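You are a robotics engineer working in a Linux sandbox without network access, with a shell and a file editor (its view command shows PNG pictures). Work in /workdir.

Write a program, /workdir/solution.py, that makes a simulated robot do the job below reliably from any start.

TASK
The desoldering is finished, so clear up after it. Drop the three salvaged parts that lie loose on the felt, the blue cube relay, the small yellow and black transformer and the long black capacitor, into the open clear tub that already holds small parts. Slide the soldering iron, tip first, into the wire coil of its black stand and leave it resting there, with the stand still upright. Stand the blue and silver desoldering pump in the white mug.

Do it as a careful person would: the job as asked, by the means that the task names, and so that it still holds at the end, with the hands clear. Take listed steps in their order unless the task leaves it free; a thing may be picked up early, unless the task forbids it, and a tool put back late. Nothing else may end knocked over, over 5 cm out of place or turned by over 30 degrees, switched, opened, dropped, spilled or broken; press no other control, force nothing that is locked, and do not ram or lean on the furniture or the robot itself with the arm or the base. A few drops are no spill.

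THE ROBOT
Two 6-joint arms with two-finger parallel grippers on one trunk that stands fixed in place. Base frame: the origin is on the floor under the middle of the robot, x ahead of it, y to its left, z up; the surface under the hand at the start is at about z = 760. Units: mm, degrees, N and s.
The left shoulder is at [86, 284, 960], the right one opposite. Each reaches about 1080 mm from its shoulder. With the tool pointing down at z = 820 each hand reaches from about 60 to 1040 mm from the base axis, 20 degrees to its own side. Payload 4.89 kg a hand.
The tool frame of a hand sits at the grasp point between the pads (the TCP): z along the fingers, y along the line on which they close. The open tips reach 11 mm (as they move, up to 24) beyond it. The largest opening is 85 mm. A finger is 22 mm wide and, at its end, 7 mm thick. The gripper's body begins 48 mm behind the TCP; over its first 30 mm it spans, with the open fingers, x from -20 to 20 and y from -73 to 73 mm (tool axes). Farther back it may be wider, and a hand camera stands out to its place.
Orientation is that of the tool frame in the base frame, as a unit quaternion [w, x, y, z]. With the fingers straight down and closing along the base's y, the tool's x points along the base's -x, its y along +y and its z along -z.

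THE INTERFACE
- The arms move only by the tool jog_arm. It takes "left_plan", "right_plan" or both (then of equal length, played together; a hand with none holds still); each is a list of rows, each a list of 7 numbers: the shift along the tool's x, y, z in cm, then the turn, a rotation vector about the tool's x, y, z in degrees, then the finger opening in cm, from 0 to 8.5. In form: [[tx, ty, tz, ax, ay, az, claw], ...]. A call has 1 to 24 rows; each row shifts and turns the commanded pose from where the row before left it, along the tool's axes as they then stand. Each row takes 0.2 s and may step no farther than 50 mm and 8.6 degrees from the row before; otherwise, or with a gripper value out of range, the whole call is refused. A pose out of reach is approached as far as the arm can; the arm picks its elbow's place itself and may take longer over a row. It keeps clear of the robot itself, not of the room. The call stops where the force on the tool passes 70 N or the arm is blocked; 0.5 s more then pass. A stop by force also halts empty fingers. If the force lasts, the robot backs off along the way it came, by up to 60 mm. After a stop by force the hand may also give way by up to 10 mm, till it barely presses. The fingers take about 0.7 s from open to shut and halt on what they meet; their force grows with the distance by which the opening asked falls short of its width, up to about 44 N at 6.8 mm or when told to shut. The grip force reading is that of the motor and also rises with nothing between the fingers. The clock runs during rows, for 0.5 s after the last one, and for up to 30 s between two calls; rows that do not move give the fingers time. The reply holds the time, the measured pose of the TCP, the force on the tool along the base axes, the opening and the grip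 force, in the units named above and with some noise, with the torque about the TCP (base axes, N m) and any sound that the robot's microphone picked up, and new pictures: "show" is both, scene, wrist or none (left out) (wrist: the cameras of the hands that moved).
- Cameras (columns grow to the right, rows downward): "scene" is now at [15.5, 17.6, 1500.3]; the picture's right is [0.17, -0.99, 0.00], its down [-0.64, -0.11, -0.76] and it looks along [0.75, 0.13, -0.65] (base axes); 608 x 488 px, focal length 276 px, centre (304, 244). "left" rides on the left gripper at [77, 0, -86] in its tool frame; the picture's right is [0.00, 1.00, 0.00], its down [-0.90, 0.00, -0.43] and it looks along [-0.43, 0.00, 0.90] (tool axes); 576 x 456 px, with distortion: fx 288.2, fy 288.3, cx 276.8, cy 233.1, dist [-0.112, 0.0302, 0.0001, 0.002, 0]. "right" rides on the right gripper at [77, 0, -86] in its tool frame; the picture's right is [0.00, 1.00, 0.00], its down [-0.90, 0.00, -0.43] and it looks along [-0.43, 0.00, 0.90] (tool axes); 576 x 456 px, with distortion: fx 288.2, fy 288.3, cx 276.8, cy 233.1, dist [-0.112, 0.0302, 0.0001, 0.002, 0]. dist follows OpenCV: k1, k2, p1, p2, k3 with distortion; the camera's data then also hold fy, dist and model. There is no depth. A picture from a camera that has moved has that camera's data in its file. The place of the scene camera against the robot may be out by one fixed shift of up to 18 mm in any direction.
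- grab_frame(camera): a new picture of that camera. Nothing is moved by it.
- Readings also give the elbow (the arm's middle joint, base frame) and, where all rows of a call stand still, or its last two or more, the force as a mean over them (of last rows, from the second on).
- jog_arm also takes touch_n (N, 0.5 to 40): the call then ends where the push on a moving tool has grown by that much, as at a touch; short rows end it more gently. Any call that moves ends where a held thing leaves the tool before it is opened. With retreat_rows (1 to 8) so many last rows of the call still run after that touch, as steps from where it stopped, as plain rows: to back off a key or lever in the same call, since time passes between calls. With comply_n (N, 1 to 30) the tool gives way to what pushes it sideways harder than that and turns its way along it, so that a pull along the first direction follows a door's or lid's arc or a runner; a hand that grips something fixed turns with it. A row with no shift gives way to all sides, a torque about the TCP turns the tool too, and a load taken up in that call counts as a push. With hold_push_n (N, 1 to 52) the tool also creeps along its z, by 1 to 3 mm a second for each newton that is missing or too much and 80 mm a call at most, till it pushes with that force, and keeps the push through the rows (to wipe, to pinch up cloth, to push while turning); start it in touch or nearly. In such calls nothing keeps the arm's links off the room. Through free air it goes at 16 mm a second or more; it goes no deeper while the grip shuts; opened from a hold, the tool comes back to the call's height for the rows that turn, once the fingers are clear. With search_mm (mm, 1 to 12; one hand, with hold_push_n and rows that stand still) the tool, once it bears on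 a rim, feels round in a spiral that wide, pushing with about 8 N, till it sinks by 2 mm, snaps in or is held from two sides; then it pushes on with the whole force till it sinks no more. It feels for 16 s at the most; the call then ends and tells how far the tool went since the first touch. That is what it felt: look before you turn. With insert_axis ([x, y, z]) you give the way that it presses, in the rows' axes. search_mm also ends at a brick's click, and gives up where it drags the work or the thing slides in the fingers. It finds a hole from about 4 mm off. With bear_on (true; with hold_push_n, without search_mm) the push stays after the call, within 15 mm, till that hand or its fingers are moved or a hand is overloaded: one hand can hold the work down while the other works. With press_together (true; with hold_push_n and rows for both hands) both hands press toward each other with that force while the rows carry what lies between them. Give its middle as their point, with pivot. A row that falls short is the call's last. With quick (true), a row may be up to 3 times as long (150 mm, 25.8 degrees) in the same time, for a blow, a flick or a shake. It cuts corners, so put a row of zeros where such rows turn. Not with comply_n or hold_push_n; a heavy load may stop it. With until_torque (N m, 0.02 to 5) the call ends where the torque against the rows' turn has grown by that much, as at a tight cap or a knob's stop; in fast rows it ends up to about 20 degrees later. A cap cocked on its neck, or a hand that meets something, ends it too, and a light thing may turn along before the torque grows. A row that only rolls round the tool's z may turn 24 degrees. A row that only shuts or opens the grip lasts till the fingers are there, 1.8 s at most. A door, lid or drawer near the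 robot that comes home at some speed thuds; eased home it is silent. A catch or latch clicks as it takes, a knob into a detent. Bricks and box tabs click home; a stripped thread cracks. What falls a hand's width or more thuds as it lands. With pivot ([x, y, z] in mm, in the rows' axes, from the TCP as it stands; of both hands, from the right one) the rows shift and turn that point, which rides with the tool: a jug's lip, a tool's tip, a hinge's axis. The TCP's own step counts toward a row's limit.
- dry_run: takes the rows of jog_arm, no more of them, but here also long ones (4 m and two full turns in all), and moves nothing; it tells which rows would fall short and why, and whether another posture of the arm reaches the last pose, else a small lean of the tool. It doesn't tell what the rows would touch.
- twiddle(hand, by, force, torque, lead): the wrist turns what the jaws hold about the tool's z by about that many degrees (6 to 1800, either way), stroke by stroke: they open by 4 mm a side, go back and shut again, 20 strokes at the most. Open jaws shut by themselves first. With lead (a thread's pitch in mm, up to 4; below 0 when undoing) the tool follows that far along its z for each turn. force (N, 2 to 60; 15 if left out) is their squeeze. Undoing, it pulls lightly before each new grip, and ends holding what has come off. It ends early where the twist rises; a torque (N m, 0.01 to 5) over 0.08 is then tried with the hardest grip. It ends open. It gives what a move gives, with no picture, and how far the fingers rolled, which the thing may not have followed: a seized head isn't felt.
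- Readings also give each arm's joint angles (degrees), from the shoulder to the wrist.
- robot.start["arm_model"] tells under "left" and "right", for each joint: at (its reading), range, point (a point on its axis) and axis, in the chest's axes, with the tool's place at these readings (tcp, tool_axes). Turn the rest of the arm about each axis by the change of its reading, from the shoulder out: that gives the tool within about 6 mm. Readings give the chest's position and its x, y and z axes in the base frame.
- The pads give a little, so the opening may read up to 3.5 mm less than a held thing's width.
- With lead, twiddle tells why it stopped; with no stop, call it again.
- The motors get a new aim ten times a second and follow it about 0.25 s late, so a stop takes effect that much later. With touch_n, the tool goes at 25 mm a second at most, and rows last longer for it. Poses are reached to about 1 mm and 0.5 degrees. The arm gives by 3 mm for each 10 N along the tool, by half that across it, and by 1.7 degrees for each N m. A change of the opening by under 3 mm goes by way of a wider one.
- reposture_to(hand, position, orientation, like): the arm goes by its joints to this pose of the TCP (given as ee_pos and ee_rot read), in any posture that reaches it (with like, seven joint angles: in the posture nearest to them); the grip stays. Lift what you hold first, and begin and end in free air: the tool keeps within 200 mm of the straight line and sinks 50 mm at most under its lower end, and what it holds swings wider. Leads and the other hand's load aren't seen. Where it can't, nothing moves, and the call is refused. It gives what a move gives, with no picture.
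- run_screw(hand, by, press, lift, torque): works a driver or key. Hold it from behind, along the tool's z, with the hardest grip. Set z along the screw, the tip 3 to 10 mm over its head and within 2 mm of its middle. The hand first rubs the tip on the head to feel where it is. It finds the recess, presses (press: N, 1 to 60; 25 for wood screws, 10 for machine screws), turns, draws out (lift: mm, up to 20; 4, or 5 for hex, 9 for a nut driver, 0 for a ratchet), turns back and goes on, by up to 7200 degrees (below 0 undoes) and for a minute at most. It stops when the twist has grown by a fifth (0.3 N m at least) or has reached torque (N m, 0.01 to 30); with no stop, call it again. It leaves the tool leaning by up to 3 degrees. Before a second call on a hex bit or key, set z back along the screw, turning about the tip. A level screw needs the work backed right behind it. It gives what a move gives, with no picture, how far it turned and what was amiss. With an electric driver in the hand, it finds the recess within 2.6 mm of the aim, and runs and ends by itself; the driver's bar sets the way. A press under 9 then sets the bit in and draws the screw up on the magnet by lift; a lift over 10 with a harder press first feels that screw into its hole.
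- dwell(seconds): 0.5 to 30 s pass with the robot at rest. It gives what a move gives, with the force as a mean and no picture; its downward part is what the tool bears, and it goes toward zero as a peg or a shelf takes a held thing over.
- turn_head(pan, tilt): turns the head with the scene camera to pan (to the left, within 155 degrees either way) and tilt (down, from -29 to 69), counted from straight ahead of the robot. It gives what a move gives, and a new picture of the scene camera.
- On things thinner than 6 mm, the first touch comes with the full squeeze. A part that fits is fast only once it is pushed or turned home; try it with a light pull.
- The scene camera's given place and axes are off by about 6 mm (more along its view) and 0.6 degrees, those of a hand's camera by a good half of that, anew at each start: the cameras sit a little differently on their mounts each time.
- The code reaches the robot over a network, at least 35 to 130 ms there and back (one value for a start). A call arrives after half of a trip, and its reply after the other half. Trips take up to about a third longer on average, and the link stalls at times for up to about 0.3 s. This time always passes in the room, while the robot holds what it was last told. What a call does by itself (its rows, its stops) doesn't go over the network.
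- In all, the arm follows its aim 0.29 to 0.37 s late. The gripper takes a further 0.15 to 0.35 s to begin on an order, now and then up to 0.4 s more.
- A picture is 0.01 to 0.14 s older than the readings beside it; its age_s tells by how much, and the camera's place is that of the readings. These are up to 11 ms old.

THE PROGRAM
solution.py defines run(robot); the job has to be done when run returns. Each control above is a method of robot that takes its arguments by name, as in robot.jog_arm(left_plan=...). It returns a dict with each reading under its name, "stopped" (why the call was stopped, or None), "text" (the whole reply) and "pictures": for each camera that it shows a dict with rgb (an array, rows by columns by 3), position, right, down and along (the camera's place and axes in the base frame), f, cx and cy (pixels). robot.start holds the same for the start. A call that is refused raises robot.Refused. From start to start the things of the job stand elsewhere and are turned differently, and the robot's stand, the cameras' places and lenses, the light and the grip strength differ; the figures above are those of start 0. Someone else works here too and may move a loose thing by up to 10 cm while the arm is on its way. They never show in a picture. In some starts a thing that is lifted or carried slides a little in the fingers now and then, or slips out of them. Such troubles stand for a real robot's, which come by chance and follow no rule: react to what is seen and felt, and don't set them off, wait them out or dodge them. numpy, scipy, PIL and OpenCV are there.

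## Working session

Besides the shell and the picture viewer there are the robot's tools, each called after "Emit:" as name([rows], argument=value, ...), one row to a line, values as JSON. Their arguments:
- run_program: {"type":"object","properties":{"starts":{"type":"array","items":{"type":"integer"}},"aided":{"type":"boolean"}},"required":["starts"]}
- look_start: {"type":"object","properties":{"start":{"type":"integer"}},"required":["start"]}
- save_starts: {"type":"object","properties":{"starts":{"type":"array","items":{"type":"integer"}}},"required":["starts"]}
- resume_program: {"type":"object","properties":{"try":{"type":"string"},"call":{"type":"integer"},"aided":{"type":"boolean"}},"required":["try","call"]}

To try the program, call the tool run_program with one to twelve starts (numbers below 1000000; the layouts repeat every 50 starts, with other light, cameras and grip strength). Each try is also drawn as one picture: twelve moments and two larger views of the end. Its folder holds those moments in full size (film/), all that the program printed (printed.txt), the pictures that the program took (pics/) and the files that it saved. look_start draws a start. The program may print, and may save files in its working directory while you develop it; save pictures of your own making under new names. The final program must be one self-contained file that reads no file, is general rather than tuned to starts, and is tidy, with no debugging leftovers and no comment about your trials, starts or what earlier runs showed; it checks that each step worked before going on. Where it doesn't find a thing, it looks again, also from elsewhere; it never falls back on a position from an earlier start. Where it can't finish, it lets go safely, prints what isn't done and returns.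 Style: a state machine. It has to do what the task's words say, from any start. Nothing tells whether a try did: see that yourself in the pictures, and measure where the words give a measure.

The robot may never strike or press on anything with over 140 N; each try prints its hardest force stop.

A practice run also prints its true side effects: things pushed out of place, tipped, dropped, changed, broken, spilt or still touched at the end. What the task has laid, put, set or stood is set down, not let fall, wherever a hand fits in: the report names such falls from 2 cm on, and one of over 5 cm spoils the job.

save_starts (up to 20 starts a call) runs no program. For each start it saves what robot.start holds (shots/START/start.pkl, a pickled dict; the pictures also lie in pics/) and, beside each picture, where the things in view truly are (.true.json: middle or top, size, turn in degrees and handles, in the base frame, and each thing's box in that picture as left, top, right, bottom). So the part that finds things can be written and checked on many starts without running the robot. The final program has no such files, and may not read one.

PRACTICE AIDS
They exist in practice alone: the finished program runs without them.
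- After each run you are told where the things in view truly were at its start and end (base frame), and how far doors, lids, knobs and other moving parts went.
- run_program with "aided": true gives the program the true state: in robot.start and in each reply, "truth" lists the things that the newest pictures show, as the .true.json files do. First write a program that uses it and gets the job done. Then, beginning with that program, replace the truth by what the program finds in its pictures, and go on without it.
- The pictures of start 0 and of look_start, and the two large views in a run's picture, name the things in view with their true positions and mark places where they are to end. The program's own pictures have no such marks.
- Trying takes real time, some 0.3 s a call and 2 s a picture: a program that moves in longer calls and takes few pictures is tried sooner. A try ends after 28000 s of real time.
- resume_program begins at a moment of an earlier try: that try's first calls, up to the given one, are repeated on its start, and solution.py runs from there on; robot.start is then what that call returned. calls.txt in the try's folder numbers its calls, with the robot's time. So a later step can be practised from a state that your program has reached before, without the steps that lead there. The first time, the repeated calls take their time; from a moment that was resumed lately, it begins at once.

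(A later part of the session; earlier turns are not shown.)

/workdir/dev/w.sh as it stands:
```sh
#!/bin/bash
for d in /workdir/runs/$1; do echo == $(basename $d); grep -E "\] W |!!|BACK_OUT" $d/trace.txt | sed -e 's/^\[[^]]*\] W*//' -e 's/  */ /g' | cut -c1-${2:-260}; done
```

Emit:
run_program(starts=[330,283,214,207,239,160], aided=true)

```text
start 330: the program ran to its end; ended at 736 s after 306 calls; force stops 0; side effects: none; picture: runs/057_start330/film.png
truly, at the start (base frame, mm): small yellow transformer middle [620.0, 180.0, 768.0], turned -90.0 degrees; clear parts tub middle [746.0, 247.0, 788.0], turned -62.0 degrees; blue relay middle [462.0, 387.0, 767.0], turned -94.0 degrees; long black capacitor middle [520.0, 170.0, 766.0], turned -90.0 degrees; soldering iron middle [690.0, -330.0, 771.0], turned 96.0 degrees; iron stand coil top [746.0, -27.0, 803.0], turned -117.0 degrees; blue desoldering pump middle [579.0, 71.0, 770.0], turned -1.0 degrees; mug middle [912.0, 121.0, 807.0], turned 27.0 degrees; soldering iron stand middle [749.0, -42.0, 818.0], turned -117.0 degrees; black speaker cabinet middle [661.0, 528.0, 945.0], turned -90.0 degrees; rosin lump middle [618.0, 300.0, 764.0], turned -90.0 degrees; desoldering pump release button middle [574.0, 71.0, 784.0], slid to -0.0 (shut 0.0, open 3.0); desoldering pump plunger middle [615.0, 70.0, 774.0], slid to 45.0 (shut 0.0, open 48.0); soldering iron heat dial middle [684.0, -273.0, 780.0], turned to 150.0 degrees (shut 0.0, open 250.0); brass wool middle [765.0, -200.0, 781.0], slid to -0.0 (shut 0.0, open 14.0); black transistor middle [733.0, 272.0, 766.0], turned -12.0 degrees
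truly, at the end (base frame, mm): clear parts tub middle [746.0, 247.0, 788.0], turned -62.0 degrees; blue relay middle [462.0, 387.0, 767.0], turned -94.0 degrees; long black capacitor middle [520.0, 170.0, 766.0], turned -90.0 degrees; soldering iron middle [864.0, 2.0, 902.0], turned -5.0 degrees; iron stand coil top [770.0, 11.0, 803.0], turned -95.0 degrees; blue desoldering pump middle [579.0, 71.0, 770.0], turned -1.0 degrees; mug middle [912.0, 121.0, 807.0], turned 27.0 degrees; soldering iron stand middle [779.0, -2.0, 818.0], turned -95.0 degrees; soldering iron heat dial middle [899.0, -5.0, 948.0], turned to 150.0 degrees (shut 0.0, open 250.0); soldering iron cord middle [889.0, -209.0, 867.0]; tweezers leg middle [902.0, -36.0, 764.0], turned to -0.0 degrees (shut 0.0, open 5.0); steel tweezers middle [908.0, -45.0, 764.0], turned -90.0 degrees; brass wool middle [765.0, -200.0, 781.0], slid to -0.0 (shut 0.0, open 14.0); black flux brush middle [931.0, -172.0, 764.0], turned -87.0 degrees; brass wool tip cleaner middle [765.0, -200.0, 775.0], turned -90.0 degrees; lid middle [885.0, 280.0, 812.0], turned -90.0 degrees
truly, parts that move: desoldering pump release button slides from 0 (shut) to 3 (open) mm: -0 at the start, -0 to -0 on the way, -0 at the end; desoldering pump plunger slides from 0 (shut) to 48 (open) mm: 45 at the start, 45 to 45 on the way, 45 at the end; soldering iron heat dial turns from 0 (shut) to 250 (open) degrees: 150 at the start, 150 to 150 on the way, 150 at the end; brass wool slides from 0 (shut) to 14 (open) mm: -0 at the start, -0 to -0 on the way, -0 at the end; tweezers leg turns from 0 (shut) to 5 (open) degrees: -0 at the start, -0 to -0 on the way, -0 at the end; left bench drawer slides from 0 (shut) to 320 (open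) mm: 92 at the start, 92 to 92 on the way, 92 at the end
back_out: the iron did not come to bear in the stand
carry: no room at the stand
align: the iron is not in line with the stand
carry: no room at the stand

start 283: the program ran to its end; ended at 660 s after 276 calls; force stops 0; side effects: none; picture: runs/057_start283/film.png
truly, at the start (base frame, mm): small yellow transformer middle [620.0, 130.0, 768.0], turned -90.0 degrees; clear parts tub middle [730.0, 155.0, 788.0], turned -17.0 degrees; blue relay middle [667.0, 262.0, 767.0], turned 112.0 degrees; long black capacitor middle [520.0, 120.0, 766.0], turned -90.0 degrees; soldering iron middle [581.0, -244.0, 771.0], turned 16.0 degrees; iron stand coil top [746.0, -77.0, 803.0], turned -117.0 degrees; blue desoldering pump middle [579.0, 21.0, 770.0], turned -1.0 degrees; mug middle [907.0, 88.0, 807.0], turned -39.0 degrees; soldering iron stand middle [749.0, -92.0, 818.0], turned -117.0 degrees; black speaker cabinet middle [661.0, 478.0, 945.0], turned -90.0 degrees; soldering iron heat dial middle [635.0, -228.0, 780.0], turned to 150.0 degrees (shut 0.0, open 250.0); desoldering pump release button middle [574.0, 21.0, 784.0], slid to -0.0 (shut 0.0, open 3.0); desoldering pump plunger middle [615.0, 20.0, 774.0], slid to 45.0 (shut 0.0, open 48.0); rosin lump middle [618.0, 250.0, 764.0], turned -90.0 degrees; brass wool middle [765.0, -250.0, 781.0], slid to -0.0 (shut 0.0, open 14.0); soldering iron cord middle [656.0, -402.0, 785.0]
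truly, at the end (base frame, mm): clear parts tub middle [730.0, 155.0, 788.0], turned -17.0 degrees; soldering iron middle [811.0, -111.0, 903.0], turned -26.0 degrees; iron stand coil top [727.0, -70.0, 803.0], turned -116.0 degrees; blue desoldering pump middle [579.0, 21.0, 770.0], turned -1.0 degrees; mug middle [907.0, 88.0, 807.0], turned -39.0 degrees; soldering iron stand middle [731.0, -86.0, 818.0], turned -116.0 degrees; soldering iron heat dial middle [841.0, -132.0, 948.0], turned to 150.0 degrees (shut 0.0, open 250.0); desoldering pump plunger middle [615.0, 20.0, 774.0], slid to 45.0 (shut 0.0, open 48.0); solder slug middle [673.0, -75.0, 761.0], turned -140.0 degrees; solder slug middle [708.0, -10.0, 761.0], turned -112.0 degrees; brass wool middle [765.0, -250.0, 781.0], slid to -0.0 (shut 0.0, open 14.0); brass wool tip cleaner middle [765.0, -250.0, 775.0], turned -90.0 degrees; tweezers leg middle [902.0, -86.0, 764.0], turned to -0.0 degrees (shut 0.0, open 5.0); steel tweezers middle [908.0, -95.0, 764.0], turned -90.0 degrees; soldering iron cord middle [794.0, -351.0, 833.0]; eight-pin chip middle [729.0, 124.0, 766.0], turned 3.0 degrees
truly, parts that move: soldering iron heat dial turns from 0 (shut) to 250 (open) degrees: 150 at the start, 150 to 150 on the way, 150 at the end; desoldering pump release button slides from 0 (shut) to 3 (open) mm: -0 at the start, -0 to -0 on the way, -0 at the end; desoldering pump plunger slides from 0 (shut) to 48 (open) mm: 45 at the start, 45 to 45 on the way, 45 at the end; brass wool slides from 0 (shut) to 14 (open) mm: -0 at the start, -0 to -0 on the way, -0 at the end; tweezers leg turns from 0 (shut) to 5 (open) degrees: -0 at the start, -0 to -0 on the way, -0 at the end; left bench drawer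 slides from 0 (shut) to 320 (open) mm: 92 at the start, 92 to 92 on the way, 92 at the end

start 214: the program ran to its end; ended at 448 s after 207 calls; force stops 0; side effects: none; picture: runs/057_start214/film.png
truly, at the start (base frame, mm): small yellow transformer middle [570.0, 180.0, 768.0], turned -90.0 degrees; clear parts tub middle [663.0, 298.0, 788.0], turned 93.0 degrees; blue relay middle [507.0, 28.0, 767.0], turned -28.0 degrees; long black capacitor middle [470.0, 170.0, 766.0], turned -90.0 degrees; soldering iron middle [523.0, -374.0, 771.0], turned -180.0 degrees; iron stand coil top [696.0, -27.0, 803.0], turned -117.0 degrees; blue desoldering pump middle [529.0, 71.0, 770.0], turned -1.0 degrees; mug middle [867.0, 138.0, 807.0], turned 129.0 degrees; soldering iron stand middle [699.0, -42.0, 818.0], turned -117.0 degrees; black speaker cabinet middle [611.0, 528.0, 945.0], turned -90.0 degrees; pale yellow disc capacitor middle [657.0, 319.0, 776.0], turned 112.0 degrees; dark green capacitor middle [643.0, 322.0, 770.0], turned 93.0 degrees; brass wool middle [715.0, -200.0, 781.0], slid to -0.0 (shut 0.0, open 14.0); dark purple capacitor middle [654.0, 299.0, 770.0], turned 143.0 degrees; soldering iron cord middle [544.0, -331.0, 771.0]; red film capacitor middle [672.0, 327.0, 767.0], turned 163.0 degrees
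truly, at the end (base frame, mm): clear parts tub middle [663.0, 298.0, 788.0], turned 93.0 degrees; blue relay middle [507.0, 28.0, 767.0], turned -28.0 degrees; long black capacitor middle [470.0, 170.0, 766.0], turned -90.0 degrees; soldering iron middle [763.0, -61.0, 895.0], turned -27.0 degrees; iron stand coil top [694.0, -30.0, 803.0], turned -113.0 degrees; blue desoldering pump middle [529.0, 71.0, 770.0], turned -1.0 degrees; mug middle [867.0, 138.0, 807.0], turned 129.0 degrees; soldering iron stand middle [699.0, -44.0, 818.0], turned -113.0 degrees; soldering iron heat dial middle [788.0, -79.0, 944.0], turned to 150.0 degrees (shut 0.0, open 250.0); brass wool middle [715.0, -200.0, 781.0], slid to -0.0 (shut 0.0, open 14.0); solder slug middle [623.0, -25.0, 761.0], turned -140.0 degrees; brass wool tip cleaner middle [715.0, -200.0, 775.0], turned -90.0 degrees; tweezers leg middle [852.0, -36.0, 764.0], turned to -0.0 degrees (shut 0.0, open 5.0); steel tweezers middle [858.0, -45.0, 764.0], turned -90.0 degrees; soldering iron cord middle [737.0, -301.0, 813.0]; black flux brush middle [881.0, -172.0, 764.0], turned -87.0 degrees
truly, parts that move: brass wool slides from 0 (shut) to 14 (open) mm: -0 at the start, -0 to -0 on the way, -0 at the end; soldering iron heat dial turns from 0 (shut) to 250 (open) degrees: 150 at the start, 150 to 150 on the way, 150 at the end; desoldering pump release button slides from 0 (shut) to 3 (open) mm: -0 at the start, -0 to -0 on the way, -0 at the end; desoldering pump plunger slides from 0 (shut) to 48 (open) mm: 45 at the start, 45 to 45 on the way, 45 at the end; tweezers leg turns from 0 (shut) to 5 (open) degrees: -0 at the start, -0 to -0 on the way, -0 at the end; left bench drawer slides from 0 (shut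) to 320 (open) mm: 92 at the start, 92 to 92 on the way, 92 at the end
grasp: the iron did not come up

start 207: the program ran to its end; ended at 565 s after 239 calls; force stops 0; side effects: none; picture: runs/057_start207/film.png
truly, at the start (base frame, mm): small yellow transformer middle [620.0, 180.0, 768.0], turned -90.0 degrees; clear parts tub middle [719.0, 270.0, 788.0], turned -173.0 degrees; blue relay middle [551.0, 355.0, 767.0], turned 177.0 degrees; long black capacitor middle [520.0, 170.0, 766.0], turned -90.0 degrees; soldering iron middle [581.0, -292.0, 771.0], turned 163.0 degrees; iron stand coil top [746.0, -27.0, 803.0], turned -117.0 degrees; blue desoldering pump middle [579.0, 71.0, 770.0], turned -1.0 degrees; mug middle [849.0, 140.0, 807.0], turned 9.0 degrees; soldering iron stand middle [749.0, -42.0, 818.0], turned -117.0 degrees; soldering iron heat dial middle [527.0, -275.0, 780.0], turned to 150.0 degrees (shut 0.0, open 250.0); brass wool middle [765.0, -200.0, 781.0], slid to -0.0 (shut 0.0, open 14.0); brass wool tip cleaner middle [765.0, -200.0, 775.0], turned -90.0 degrees; black speaker cabinet middle [661.0, 527.0, 945.0], turned -90.0 degrees; desoldering pump release button middle [574.0, 71.0, 784.0], slid to -0.0 (shut 0.0, open 3.0); desoldering pump plunger middle [615.0, 70.0, 774.0], slid to 45.0 (shut 0.0, open 48.0); rosin lump middle [618.0, 300.0, 764.0], turned -90.0 degrees
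truly, at the end (base frame, mm): small yellow transformer middle [620.0, 180.0, 768.0], turned -90.0 degrees; clear parts tub middle [719.0, 270.0, 788.0], turned -173.0 degrees; blue relay middle [551.0, 355.0, 767.0], turned 177.0 degrees; long black capacitor middle [520.0, 170.0, 766.0], turned -90.0 degrees; soldering iron middle [828.0, -65.0, 902.0], turned -25.0 degrees; iron stand coil top [743.0, -24.0, 803.0], turned -115.0 degrees; blue desoldering pump middle [579.0, 71.0, 770.0], turned -1.0 degrees; mug middle [849.0, 140.0, 807.0], turned 9.0 degrees; soldering iron stand middle [746.0, -40.0, 818.0], turned -115.0 degrees; soldering iron heat dial middle [858.0, -83.0, 948.0], turned to 150.0 degrees (shut 0.0, open 250.0); brass wool middle [765.0, -200.0, 781.0], slid to -0.0 (shut 0.0, open 14.0); brass wool tip cleaner middle [765.0, -200.0, 775.0], turned -90.0 degrees; tweezers leg middle [902.0, -37.0, 764.0], turned to -0.0 degrees (shut 0.0, open 5.0); soldering iron cord middle [848.0, -278.0, 827.0]; steel tweezers middle [908.0, -45.0, 764.0], turned -90.0 degrees; black flux brush middle [926.0, -173.0, 764.0], turned -85.0 degrees
truly, parts that move: soldering iron heat dial turns from 0 (shut) to 250 (open) degrees: 150 at the start, 150 to 150 on the way, 150 at the end; brass wool slides from 0 (shut) to 14 (open) mm: -0 at the start, -0 to -0 on the way, -0 at the end; desoldering pump release button slides from 0 (shut) to 3 (open) mm: -0 at the start, -0 to -0 on the way, -0 at the end; desoldering pump plunger slides from 0 (shut) to 48 (open) mm: 45 at the start, 45 to 45 on the way, 45 at the end; tweezers leg turns from 0 (shut) to 5 (open) degrees: -0 at the start, -0 to -0 on the way, -0 at the end; left bench drawer slides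 from 0 (shut) to 320 (open) mm: 92 at the start, 92 to 92 on the way, 92 at the end

start 239: the program ran to its end; ended at 356 s after 160 calls; force stops 0; side effects: none; picture: runs/057_start239/film.png
truly, at the start (base frame, mm): small yellow transformer middle [670.0, 180.0, 768.0], turned -90.0 degrees; clear parts tub middle [768.0, 269.0, 788.0], turned -160.0 degrees; blue relay middle [700.0, 125.0, 767.0], turned -108.0 degrees; long black capacitor middle [570.0, 170.0, 766.0], turned -90.0 degrees; soldering iron middle [580.0, -132.0, 771.0], turned 120.0 degrees; iron stand coil top [796.0, -27.0, 803.0], turned -117.0 degrees; blue desoldering pump middle [629.0, 71.0, 770.0], turned -1.0 degrees; mug middle [934.0, 116.0, 807.0], turned 176.0 degrees; soldering iron stand middle [799.0, -42.0, 818.0], turned -117.0 degrees; black speaker cabinet middle [711.0, 528.0, 945.0], turned -90.0 degrees; rosin lump middle [668.0, 300.0, 764.0], turned -90.0 degrees; soldering iron heat dial middle [551.0, -82.0, 780.0], turned to 150.0 degrees (shut 0.0, open 250.0); pale yellow disc capacitor middle [750.0, 257.0, 776.0], turned -141.0 degrees; small black capacitor middle [769.0, 290.0, 769.0], turned -164.0 degrees; desoldering pump release button middle [624.0, 71.0, 784.0], slid to -0.0 (shut 0.0, open 3.0); dark purple capacitor middle [770.0, 260.0, 770.0], turned -110.0 degrees
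truly, at the end (base frame, mm): small yellow transformer middle [670.0, 180.0, 768.0], turned -90.0 degrees; clear parts tub middle [768.0, 269.0, 788.0], turned -160.0 degrees; blue relay middle [700.0, 125.0, 767.0], turned -108.0 degrees; long black capacitor middle [570.0, 170.0, 766.0], turned -90.0 degrees; soldering iron middle [867.0, -65.0, 894.0], turned -29.0 degrees; iron stand coil top [801.0, -28.0, 803.0], turned -120.0 degrees; blue desoldering pump middle [629.0, 71.0, 770.0], turned -1.0 degrees; mug middle [934.0, 116.0, 807.0], turned 176.0 degrees; soldering iron stand middle [804.0, -43.0, 818.0], turned -120.0 degrees; soldering iron heat dial middle [893.0, -90.0, 940.0], turned to 150.0 degrees (shut 0.0, open 250.0); soldering iron cord middle [871.0, -263.0, 833.0]; brass wool middle [815.0, -200.0, 781.0], slid to -0.0 (shut 0.0, open 14.0); brass wool tip cleaner middle [815.0, -200.0, 775.0], turned -90.0 degrees; tweezers leg middle [952.0, -36.0, 764.0], turned to -0.0 degrees (shut 0.0, open 5.0); black flux brush middle [981.0, -172.0, 764.0], turned -87.0 degrees; steel tweezers middle [958.0, -45.0, 764.0], turned -90.0 degrees
truly, parts that move: soldering iron heat dial turns from 0 (shut) to 250 (open) degrees: 150 at the start, 150 to 150 on the way, 150 at the end; desoldering pump release button slides from 0 (shut) to 3 (open) mm: -0 at the start, -0 to -0 on the way, -0 at the end; desoldering pump plunger slides from 0 (shut) to 48 (open) mm: 45 at the start, 45 to 45 on the way, 45 at the end; brass wool slides from 0 (shut) to 14 (open) mm: -0 at the start, -0 to -0 on the way, -0 at the end; tweezers leg turns from 0 (shut) to 5 (open) degrees: -0 at the start, -0 to -0 on the way, -0 at the end

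start 160: the program ran to its end; ended at 640 s after 282 calls; force stops 0; side effects: none; picture: runs/057_start160/film.png
truly, at the start (base frame, mm): small yellow transformer middle [620.0, 180.0, 768.0], turned -90.0 degrees; clear parts tub middle [729.0, 291.0, 788.0], turned 163.0 degrees; blue relay middle [589.0, 19.0, 767.0], turned -157.0 degrees; long black capacitor middle [520.0, 170.0, 766.0], turned -90.0 degrees; soldering iron middle [666.0, -298.0, 771.0], turned -171.0 degrees; iron stand coil top [746.0, -27.0, 803.0], turned -117.0 degrees; blue desoldering pump middle [579.0, 71.0, 770.0], turned -1.0 degrees; mug middle [900.0, 76.0, 807.0], turned 3.0 degrees; soldering iron stand middle [749.0, -42.0, 818.0], turned -117.0 degrees; black speaker cabinet middle [661.0, 528.0, 945.0], turned -90.0 degrees; pale yellow disc capacitor middle [707.0, 293.0, 776.0], turned -177.0 degrees; rosin lump middle [618.0, 300.0, 764.0], turned -90.0 degrees; red film capacitor middle [705.0, 310.0, 767.0], turned -127.0 degrees; eight-pin chip middle [730.0, 322.0, 766.0], turned -177.0 degrees; dark purple capacitor middle [725.0, 283.0, 770.0], turned -147.0 degrees; small black capacitor middle [742.0, 307.0, 769.0], turned 159.0 degrees
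truly, at the end (base frame, mm): small yellow transformer middle [620.0, 180.0, 768.0], turned -90.0 degrees; clear parts tub middle [729.0, 291.0, 788.0], turned 163.0 degrees; blue relay middle [589.0, 19.0, 767.0], turned -157.0 degrees; long black capacitor middle [520.0, 170.0, 766.0], turned -90.0 degrees; soldering iron middle [829.0, -65.0, 902.0], turned -26.0 degrees; iron stand coil top [744.0, -23.0, 803.0], turned -116.0 degrees; blue desoldering pump middle [579.0, 71.0, 770.0], turned -1.0 degrees; mug middle [900.0, 76.0, 807.0], turned 3.0 degrees; soldering iron stand middle [747.0, -38.0, 818.0], turned -116.0 degrees; soldering iron heat dial middle [859.0, -85.0, 948.0], turned to 150.0 degrees (shut 0.0, open 250.0); soldering iron cord middle [849.0, -283.0, 859.0]; brass wool middle [765.0, -200.0, 781.0], slid to -0.0 (shut 0.0, open 14.0); tweezers leg middle [902.0, -36.0, 764.0], turned to -0.0 degrees (shut 0.0, open 5.0); steel tweezers middle [908.0, -45.0, 764.0], turned -90.0 degrees; brass wool tip cleaner middle [765.0, -200.0, 775.0], turned -90.0 degrees; black flux brush middle [931.0, -172.0, 764.0], turned -87.0 degrees
truly, parts that move: soldering iron heat dial turns from 0 (shut) to 250 (open) degrees: 150 at the start, 150 to 150 on the way, 150 at the end; desoldering pump release button slides from 0 (shut) to 3 (open) mm: -0 at the start, -0 to -0 on the way, -0 at the end; brass wool slides from 0 (shut) to 14 (open) mm: -0 at the start, -0 to -0 on the way, -0 at the end; desoldering pump plunger slides from 0 (shut) to 48 (open) mm: 45 at the start, 45 to 45 on the way, 45 at the end; tweezers leg turns from 0 (shut) to 5 (open) degrees: -0 at the start, -0 to -0 on the way, -0 at the end; left bench drawer slides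 from 0 (shut) to 320 (open) mm: 92 at the start, 92 to 92 on the way, 92 at the end
grasp: the iron did not come up
grasp: the iron did not come up
```

```bash
cd /workdir && dev/w.sh '057_*' 700 | sed -e 's/ uv \[[^]]*\]//' -e 's/\([0-9][0-9]\)\( \1\)\{2,\}/\1*/g'
```

```text
== 057_start160
!! Trouble('the iron did not come up')
!! Trouble('the iron did not come up')
 err 0 w 18.4 <23>73 81 85 86 true [86.7 -0.4 -0.2] tilt 55 stand [-1 0 0 0] 0
 err 8 w 18.4 <31>67 68 68 73 76 76 <26>81 81 84 84 true [86.7 -0.4 -0.2] tilt 55 stand [ 4 -1 0 0] 0
 err -12 w 18.4 <11>67* 69 73 74 74 <7>74 <3>75 <-1>75 <3>76 <7>76 78 78 <14>81 81 <18>85 86 87 true [85.8 1.9 -1.3] tilt 52 stand [-4 6 0 -4] 0
 err 18 w 18.4 <41>68 69 68 69* <54>69* <27>70* 69 <40>70 69 70 70 69 70 70 69 69 <54>70* 69 70* <26>70* 71 71 70 71 <54>70* 69 70* <27>71* 70 70 71* 70 70 69 <31>70 <35>70 <39>70 <35>70 <30>70 70 <23>70 <19>70 <15>70 <11>70 <15>70 <19>70 <23>70 <27>70 true [69.2 0.2 -4.7] tilt 56 stand [-1 -1 0 4] 0
 eased true [ 69.7 -1.3 -13.8] tilt 49 stand [ 1 -1 1 1] 1
 open true [ 68.3 -0.8 -13.9] tilt 47 stand [0 0 0 1] 0
 end true [ 68.3 -0.8 -13.9] tilt 47 stand [0 0 0 1] 0
== 057_start207
 err 0 w 18.6 <22>74 81 84 85 true [86.7 -0.4 -0.2] tilt 55 stand [1 0 0 0] 0
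 err -8 w 18.6 <15>67 68 67 68* 73 77 78 <11>78 <7>79 <11>79 <15>82 83 true [81.8 1.3 -1.6] tilt 52 stand [-1 5 0 -4] 0
 err 12 w 18.6 <35>68* 70 70 72* 71 71 73* <39>74 <43>74 <47>75 <43>75 <39>75 <35>76 <31>78 79 <27>82 83 <23>85 88 88 true [87.2 1.9 -2.8] tilt 54 stand [-3 -3 1 2] 1
 err 22 w 18.6 <45>70* <58>70* <30>71* <44>71 71 70 71 70 70 <59>71* <30>71 71 72 72 71 72* 71 71 <58>71* 70 71* <30>72* 71 71 72* 71* <34>71 <38>71 <42>71 <38>71 <34>71 71 <26>71 <22>71 <18>71 <14>71 <18>71 <22>71 <26>71 <30>71 true [69.5 -0.7 -4.3] tilt 57 stand [ 0 0 -1 4] 0
 eased true [ 69.3 -0.9 -12.7] tilt 50 stand [1 0 0 0] 0
 open true [ 68.7 -0.5 -13.4] tilt 47 stand [0 0 0 0] 0
 end true [ 68.7 -0.5 -13.4] tilt 47 stand [0 0 0 0] 0
== 057_start214
!! Trouble('the iron did not come up')
 err 0 w 18.4 <23>69 70 70 75 79 82 85 85 true [85.1 -0.8 -0.6] tilt 55 stand [0 0 0 0] 0
 err 8 w 18.4 <30>69 70* 74 76 78 78 <34>78 <38>78 <34>78 <30>81 82 <26>85 86 true [86.3 -3.4 -2.3] tilt 56 stand [-1 -2 1 5] 1
 err -12 w 18.4 <11>69* 70* 71* 72 71 71 70 <25>75 79 83 86 87 true [85.4 -2.6 -0.2] tilt 55 stand [-2 0 -1 -1] 0
 err 18 w 18.4 <41>69 70 69 69 70 70 69 70* <55>71* <26>72 72 71 75 78 81 84 86 86 true [86.5 -2.4 -2. ] tilt 56 stand [ 1 -1 1 1] 1
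 eased true [85.7 -3.5 -4.7] tilt 53 stand [1 0 0 0] 1
 open true [86.2 -3.1 -2.5] tilt 54 stand [ 2 1 -1 -1] 0
 end true [86.2 -3.1 -2.5] tilt 54 stand [ 2 1 -1 -1] 0
== 057_start239
 err 0 w 18.4 <23>76 83 84 true [85.9 -0.4 0.4] tilt 56 stand [ 0 -1 0 0] 0
 err -8 w 18.4 <15>74 76 76 80 80 <22>85 85 true [86.7 -0.4 -0.2] tilt 55 stand [ 1 -1 0 0] 0
 err 12 w 18.4 <34>73 73 74* 76 <30>77 <26>82 82 86 86 true [86.7 -0.4 -0.2] tilt 55 stand [ 6 -2 0 0] 0
 err 22 w 18.4 <44>68* 69* 70* 69 <58>72 76* <51>76 <47>76 <51>76 <55>76 <59>79 80 <63>82 83 true [83.8 1.8 -2.2] tilt 73 stand [-1 2 1 -3] 2
 eased true [82.7 2.4 -5.3] tilt 72 stand [0 0 0 0] 2
 open true [86.9 -0.1 -3.1] tilt 75 stand [-1 1 -1 0] 0
 end true [86.9 -0.1 -3.1] tilt 75 stand [-1 1 -1 0] 0
== 057_start283
 err 0 w 18.8 <23>68* 69* 70* <37>71* 72 <8>77 78 78 <12>80 81 <16>85 85 true [82.4 -0.4 -2.5] tilt 52 stand [-7 3 0 0] 0
 err -8 w 19.0 <15>71* 73 77 80 80 <11>82 <7>82 <11>83 <15>84 85 true [83.4 2.1 -4.4] tilt 50 stand [ 1 3 1 -5] 1
 err 12 w 18.5 <34>69* 71 72 73* <38>74 <42>74 <46>75 <42>75 75 <35>78 78 <31>82 82 <27>86 87 true [84.5 -2.6 -1.4] tilt 55 stand [-7 -2 -1 4] 0
 err 22 w 18.5 <45>70* 71 70 71 70* <59>71* <30>72* 71 <45>72* 71 71 72* 71 <58>72* <31>73* <59>73 73 72* 73* 72 72 <31>73 73 74 74 73 73 74 73* <38>73 <42>73 73 <34>73 <30>73 <26>73 <22>73 <18>73 <14>74 <18>74 <22>73 <26>74 <30>74 true [69.8 0.6 -7.2] tilt 55 stand [-5 2 0 1] 0
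 eased true [ 68.8 0.5 -14.9] tilt 49 stand [1 0 1 0] 1
 open true [ 69.2 0.1 -11.2] tilt 54 stand [0 0 0 0] 0
 end true [ 69.2 0.1 -11.2] tilt 54 stand [0 0 0 0] 0
== 057_start330
 err 0 w 18.4 <23>74 83 85 true [85.9 -0.4 0.4] tilt 56 stand [0 0 0 0] 0
 err 8 w 18.4 <31>68* 69* 72 77 77 <26>82 82 87 88 true [87. -0.6 -3. ] tilt 52 stand [-1 1 0 1] 0
 bo -12 true [89.3 1. 32.4] tilt 71 stand [ 49 -16 14 -11] 19
BACK_OUT iron
!! Trouble('the iron did not come to bear in the stand')
!! Trouble('no room at the stand')
!! Trouble('the iron is not in line with the stand')
!! Trouble('no room at the stand')
 open true [ 262.2 -343.8 21.4] tilt 2 stand [39 35 0 20] 0
 err -12 w 18.6 <10>69 73* 74 <3>75 <-1>75 <3>76 <7>75 <11>78 78 <15>80 80 <19>83 84 true [81.2 2.6 -2.3] tilt 52 stand [33 39 0 16] 0
 err 18 w 18.6 <41>69* 70 69 <55>70* <26>70* <40>70* 71 70* 69 <54>70 71* 70 70 <26>72* 71* <55>71* 70 70 71* 70 70 <27>71 71 72 72 71 71 72 72 71 72 71* <34>71 <39>71 <35>71 <31>71 <27>71 <23>71 <19>71 <15>71 <11>71 <15>71 <19>71 71 <27>71 true [70.2 -1.7 -5. ] tilt 55 stand [-2 0 0 4] 0
 eased true [ 69.9 -1.1 -13.6] tilt 48 stand [1 0 1 0] 1
 open true [ 69.1 -1.1 -13. ] tilt 47 stand [0 0 0 0] 0
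 end true [ 69.1 -1.1 -13. ] tilt 47 stand [0 0 0 0] 0
```

```bash
cd /workdir && for s in 160 214; do echo == $s; grep -B9 -A3 "did not come up" runs/057_start$s/trace.txt | cut -c1-200; done
```

```text
== 160
[ 219|145.2|c44]   find tub 0.00 None
[ 220|145.2|c44]   track iron 0.88 err [ 1.2 -0.1  0.3  0.1] tilt 0
[ 221|145.2|c44]   best_grip left [ 657.8 -299.6  788.6] yaw 9 pitch 30 roll 0
[ 222|147.9|c45] GRASP iron
[ 227|149.4|c47]   track iron 0.84 err [ 0.7 -0.6  0.3  0.1] tilt 0
[ 228|149.4|c48]   jog left [ 656.6 -299.7  789. ] F [-0.7 -0.2  0.4] w 36.5 
[ 230|151.8|c49]   track iron 0.72 err [ 0.4 -0.6  0.3  0.1] tilt 0
[ 231|153.8|c50]   set_claw left 0 -> 18.3
[ 233|153.8|c51]   jog left [ 654.9 -299.7  867.9] F [-0.3  0.1 -1.1] w 0.0 stopped in row 8 (left hand): the held thing left the tool; the commanded pose is now the measured one
[ 233|155.9|c51] !! Trouble('the iron did not come up')
[ 233|155.9|c51] RECOVER iron
[ 234|157.6|c52] RELOCATE iron
[ 236|162.4|c55]   gaze left True [-26.9   0.7 331.5]
--
[ 250|170.9|c62]   find tub 0.00 None
[ 250|170.9|c62]   track iron 0.87 err [ 1.4  0.5  0.3 -0.3] tilt 0
[ 251|170.9|c62]   best_grip left [ 636.8 -302.1  788.6] yaw 11 pitch 18 roll 0
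[ 252|173.3|c63] GRASP iron
[ 253|174.8|c65]   track iron 0.87 err [ 1.7  0.5  0.3 -0.3] tilt 0
[ 254|174.8|c66]   jog left [ 637.8 -301.3  787.3] F [ 0.   0.  -0.2] w 35.7 
[ 255|177.2|c67]   track iron 0.79 err [ 1.1  0.2  0.3 -0.3] tilt 0
[ 257|180.2|c69]   set_claw left 0 -> 18.2
[ 258|180.2|c70]   jog left [ 635.8 -302.5  862.3] F [-0.1  0.1 -0.7] w 0.0 stopped in row 8 (left hand): the held thing left the tool; the commanded pose is now the measured one
[ 258|182.2|c70] !! Trouble('the iron did not come up')
[ 258|182.2|c70] RECOVER iron
[ 259|183.9|c71] RELOCATE iron
[ 261|188.6|c74]   gaze left True [-25.9  -0.1 331. ]
== 214
[ 222|134.7|c42]   find tub 0.00 None
[ 222|134.7|c42]   track iron 0.83 err [1.  0.7 0.3 0.4] tilt 1
[ 222|134.7|c42]   best_grip right [ 512.5 -373.4  786.4] yaw -180 pitch 0 roll 0
[ 224|137.6|c43] GRASP iron
[ 227|139.1|c45]   track iron 0.74 err [0.5 0.4 0.3 0.4] tilt 1
[ 228|139.1|c46]   jog right [ 511.7 -373.3  786.2] F [-0.5  0.  -0.4] w 36.3 
[ 230|141.5|c47]   track iron 0.00 err [1.6 0.8 0.3 0.4] tilt 1
[ 231|143.6|c48]   set_claw right 0 -> 18.4
[ 234|143.6|c49]   jog right [ 510.4 -373.7  885.7] F [-0.2  1.1 -0.2] w 0.0 stopped in row 8 (right hand): the held thing left the tool; the commanded pose is now the measured one
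[ 234|145.9|c49] !! Trouble('the iron did not come up')
[ 234|145.9|c49] RECOVER iron
[ 235|147.6|c50] RELOCATE iron
[ 237|153.5|c53]   gaze right True [ -1.3  27.8 324.7]
```

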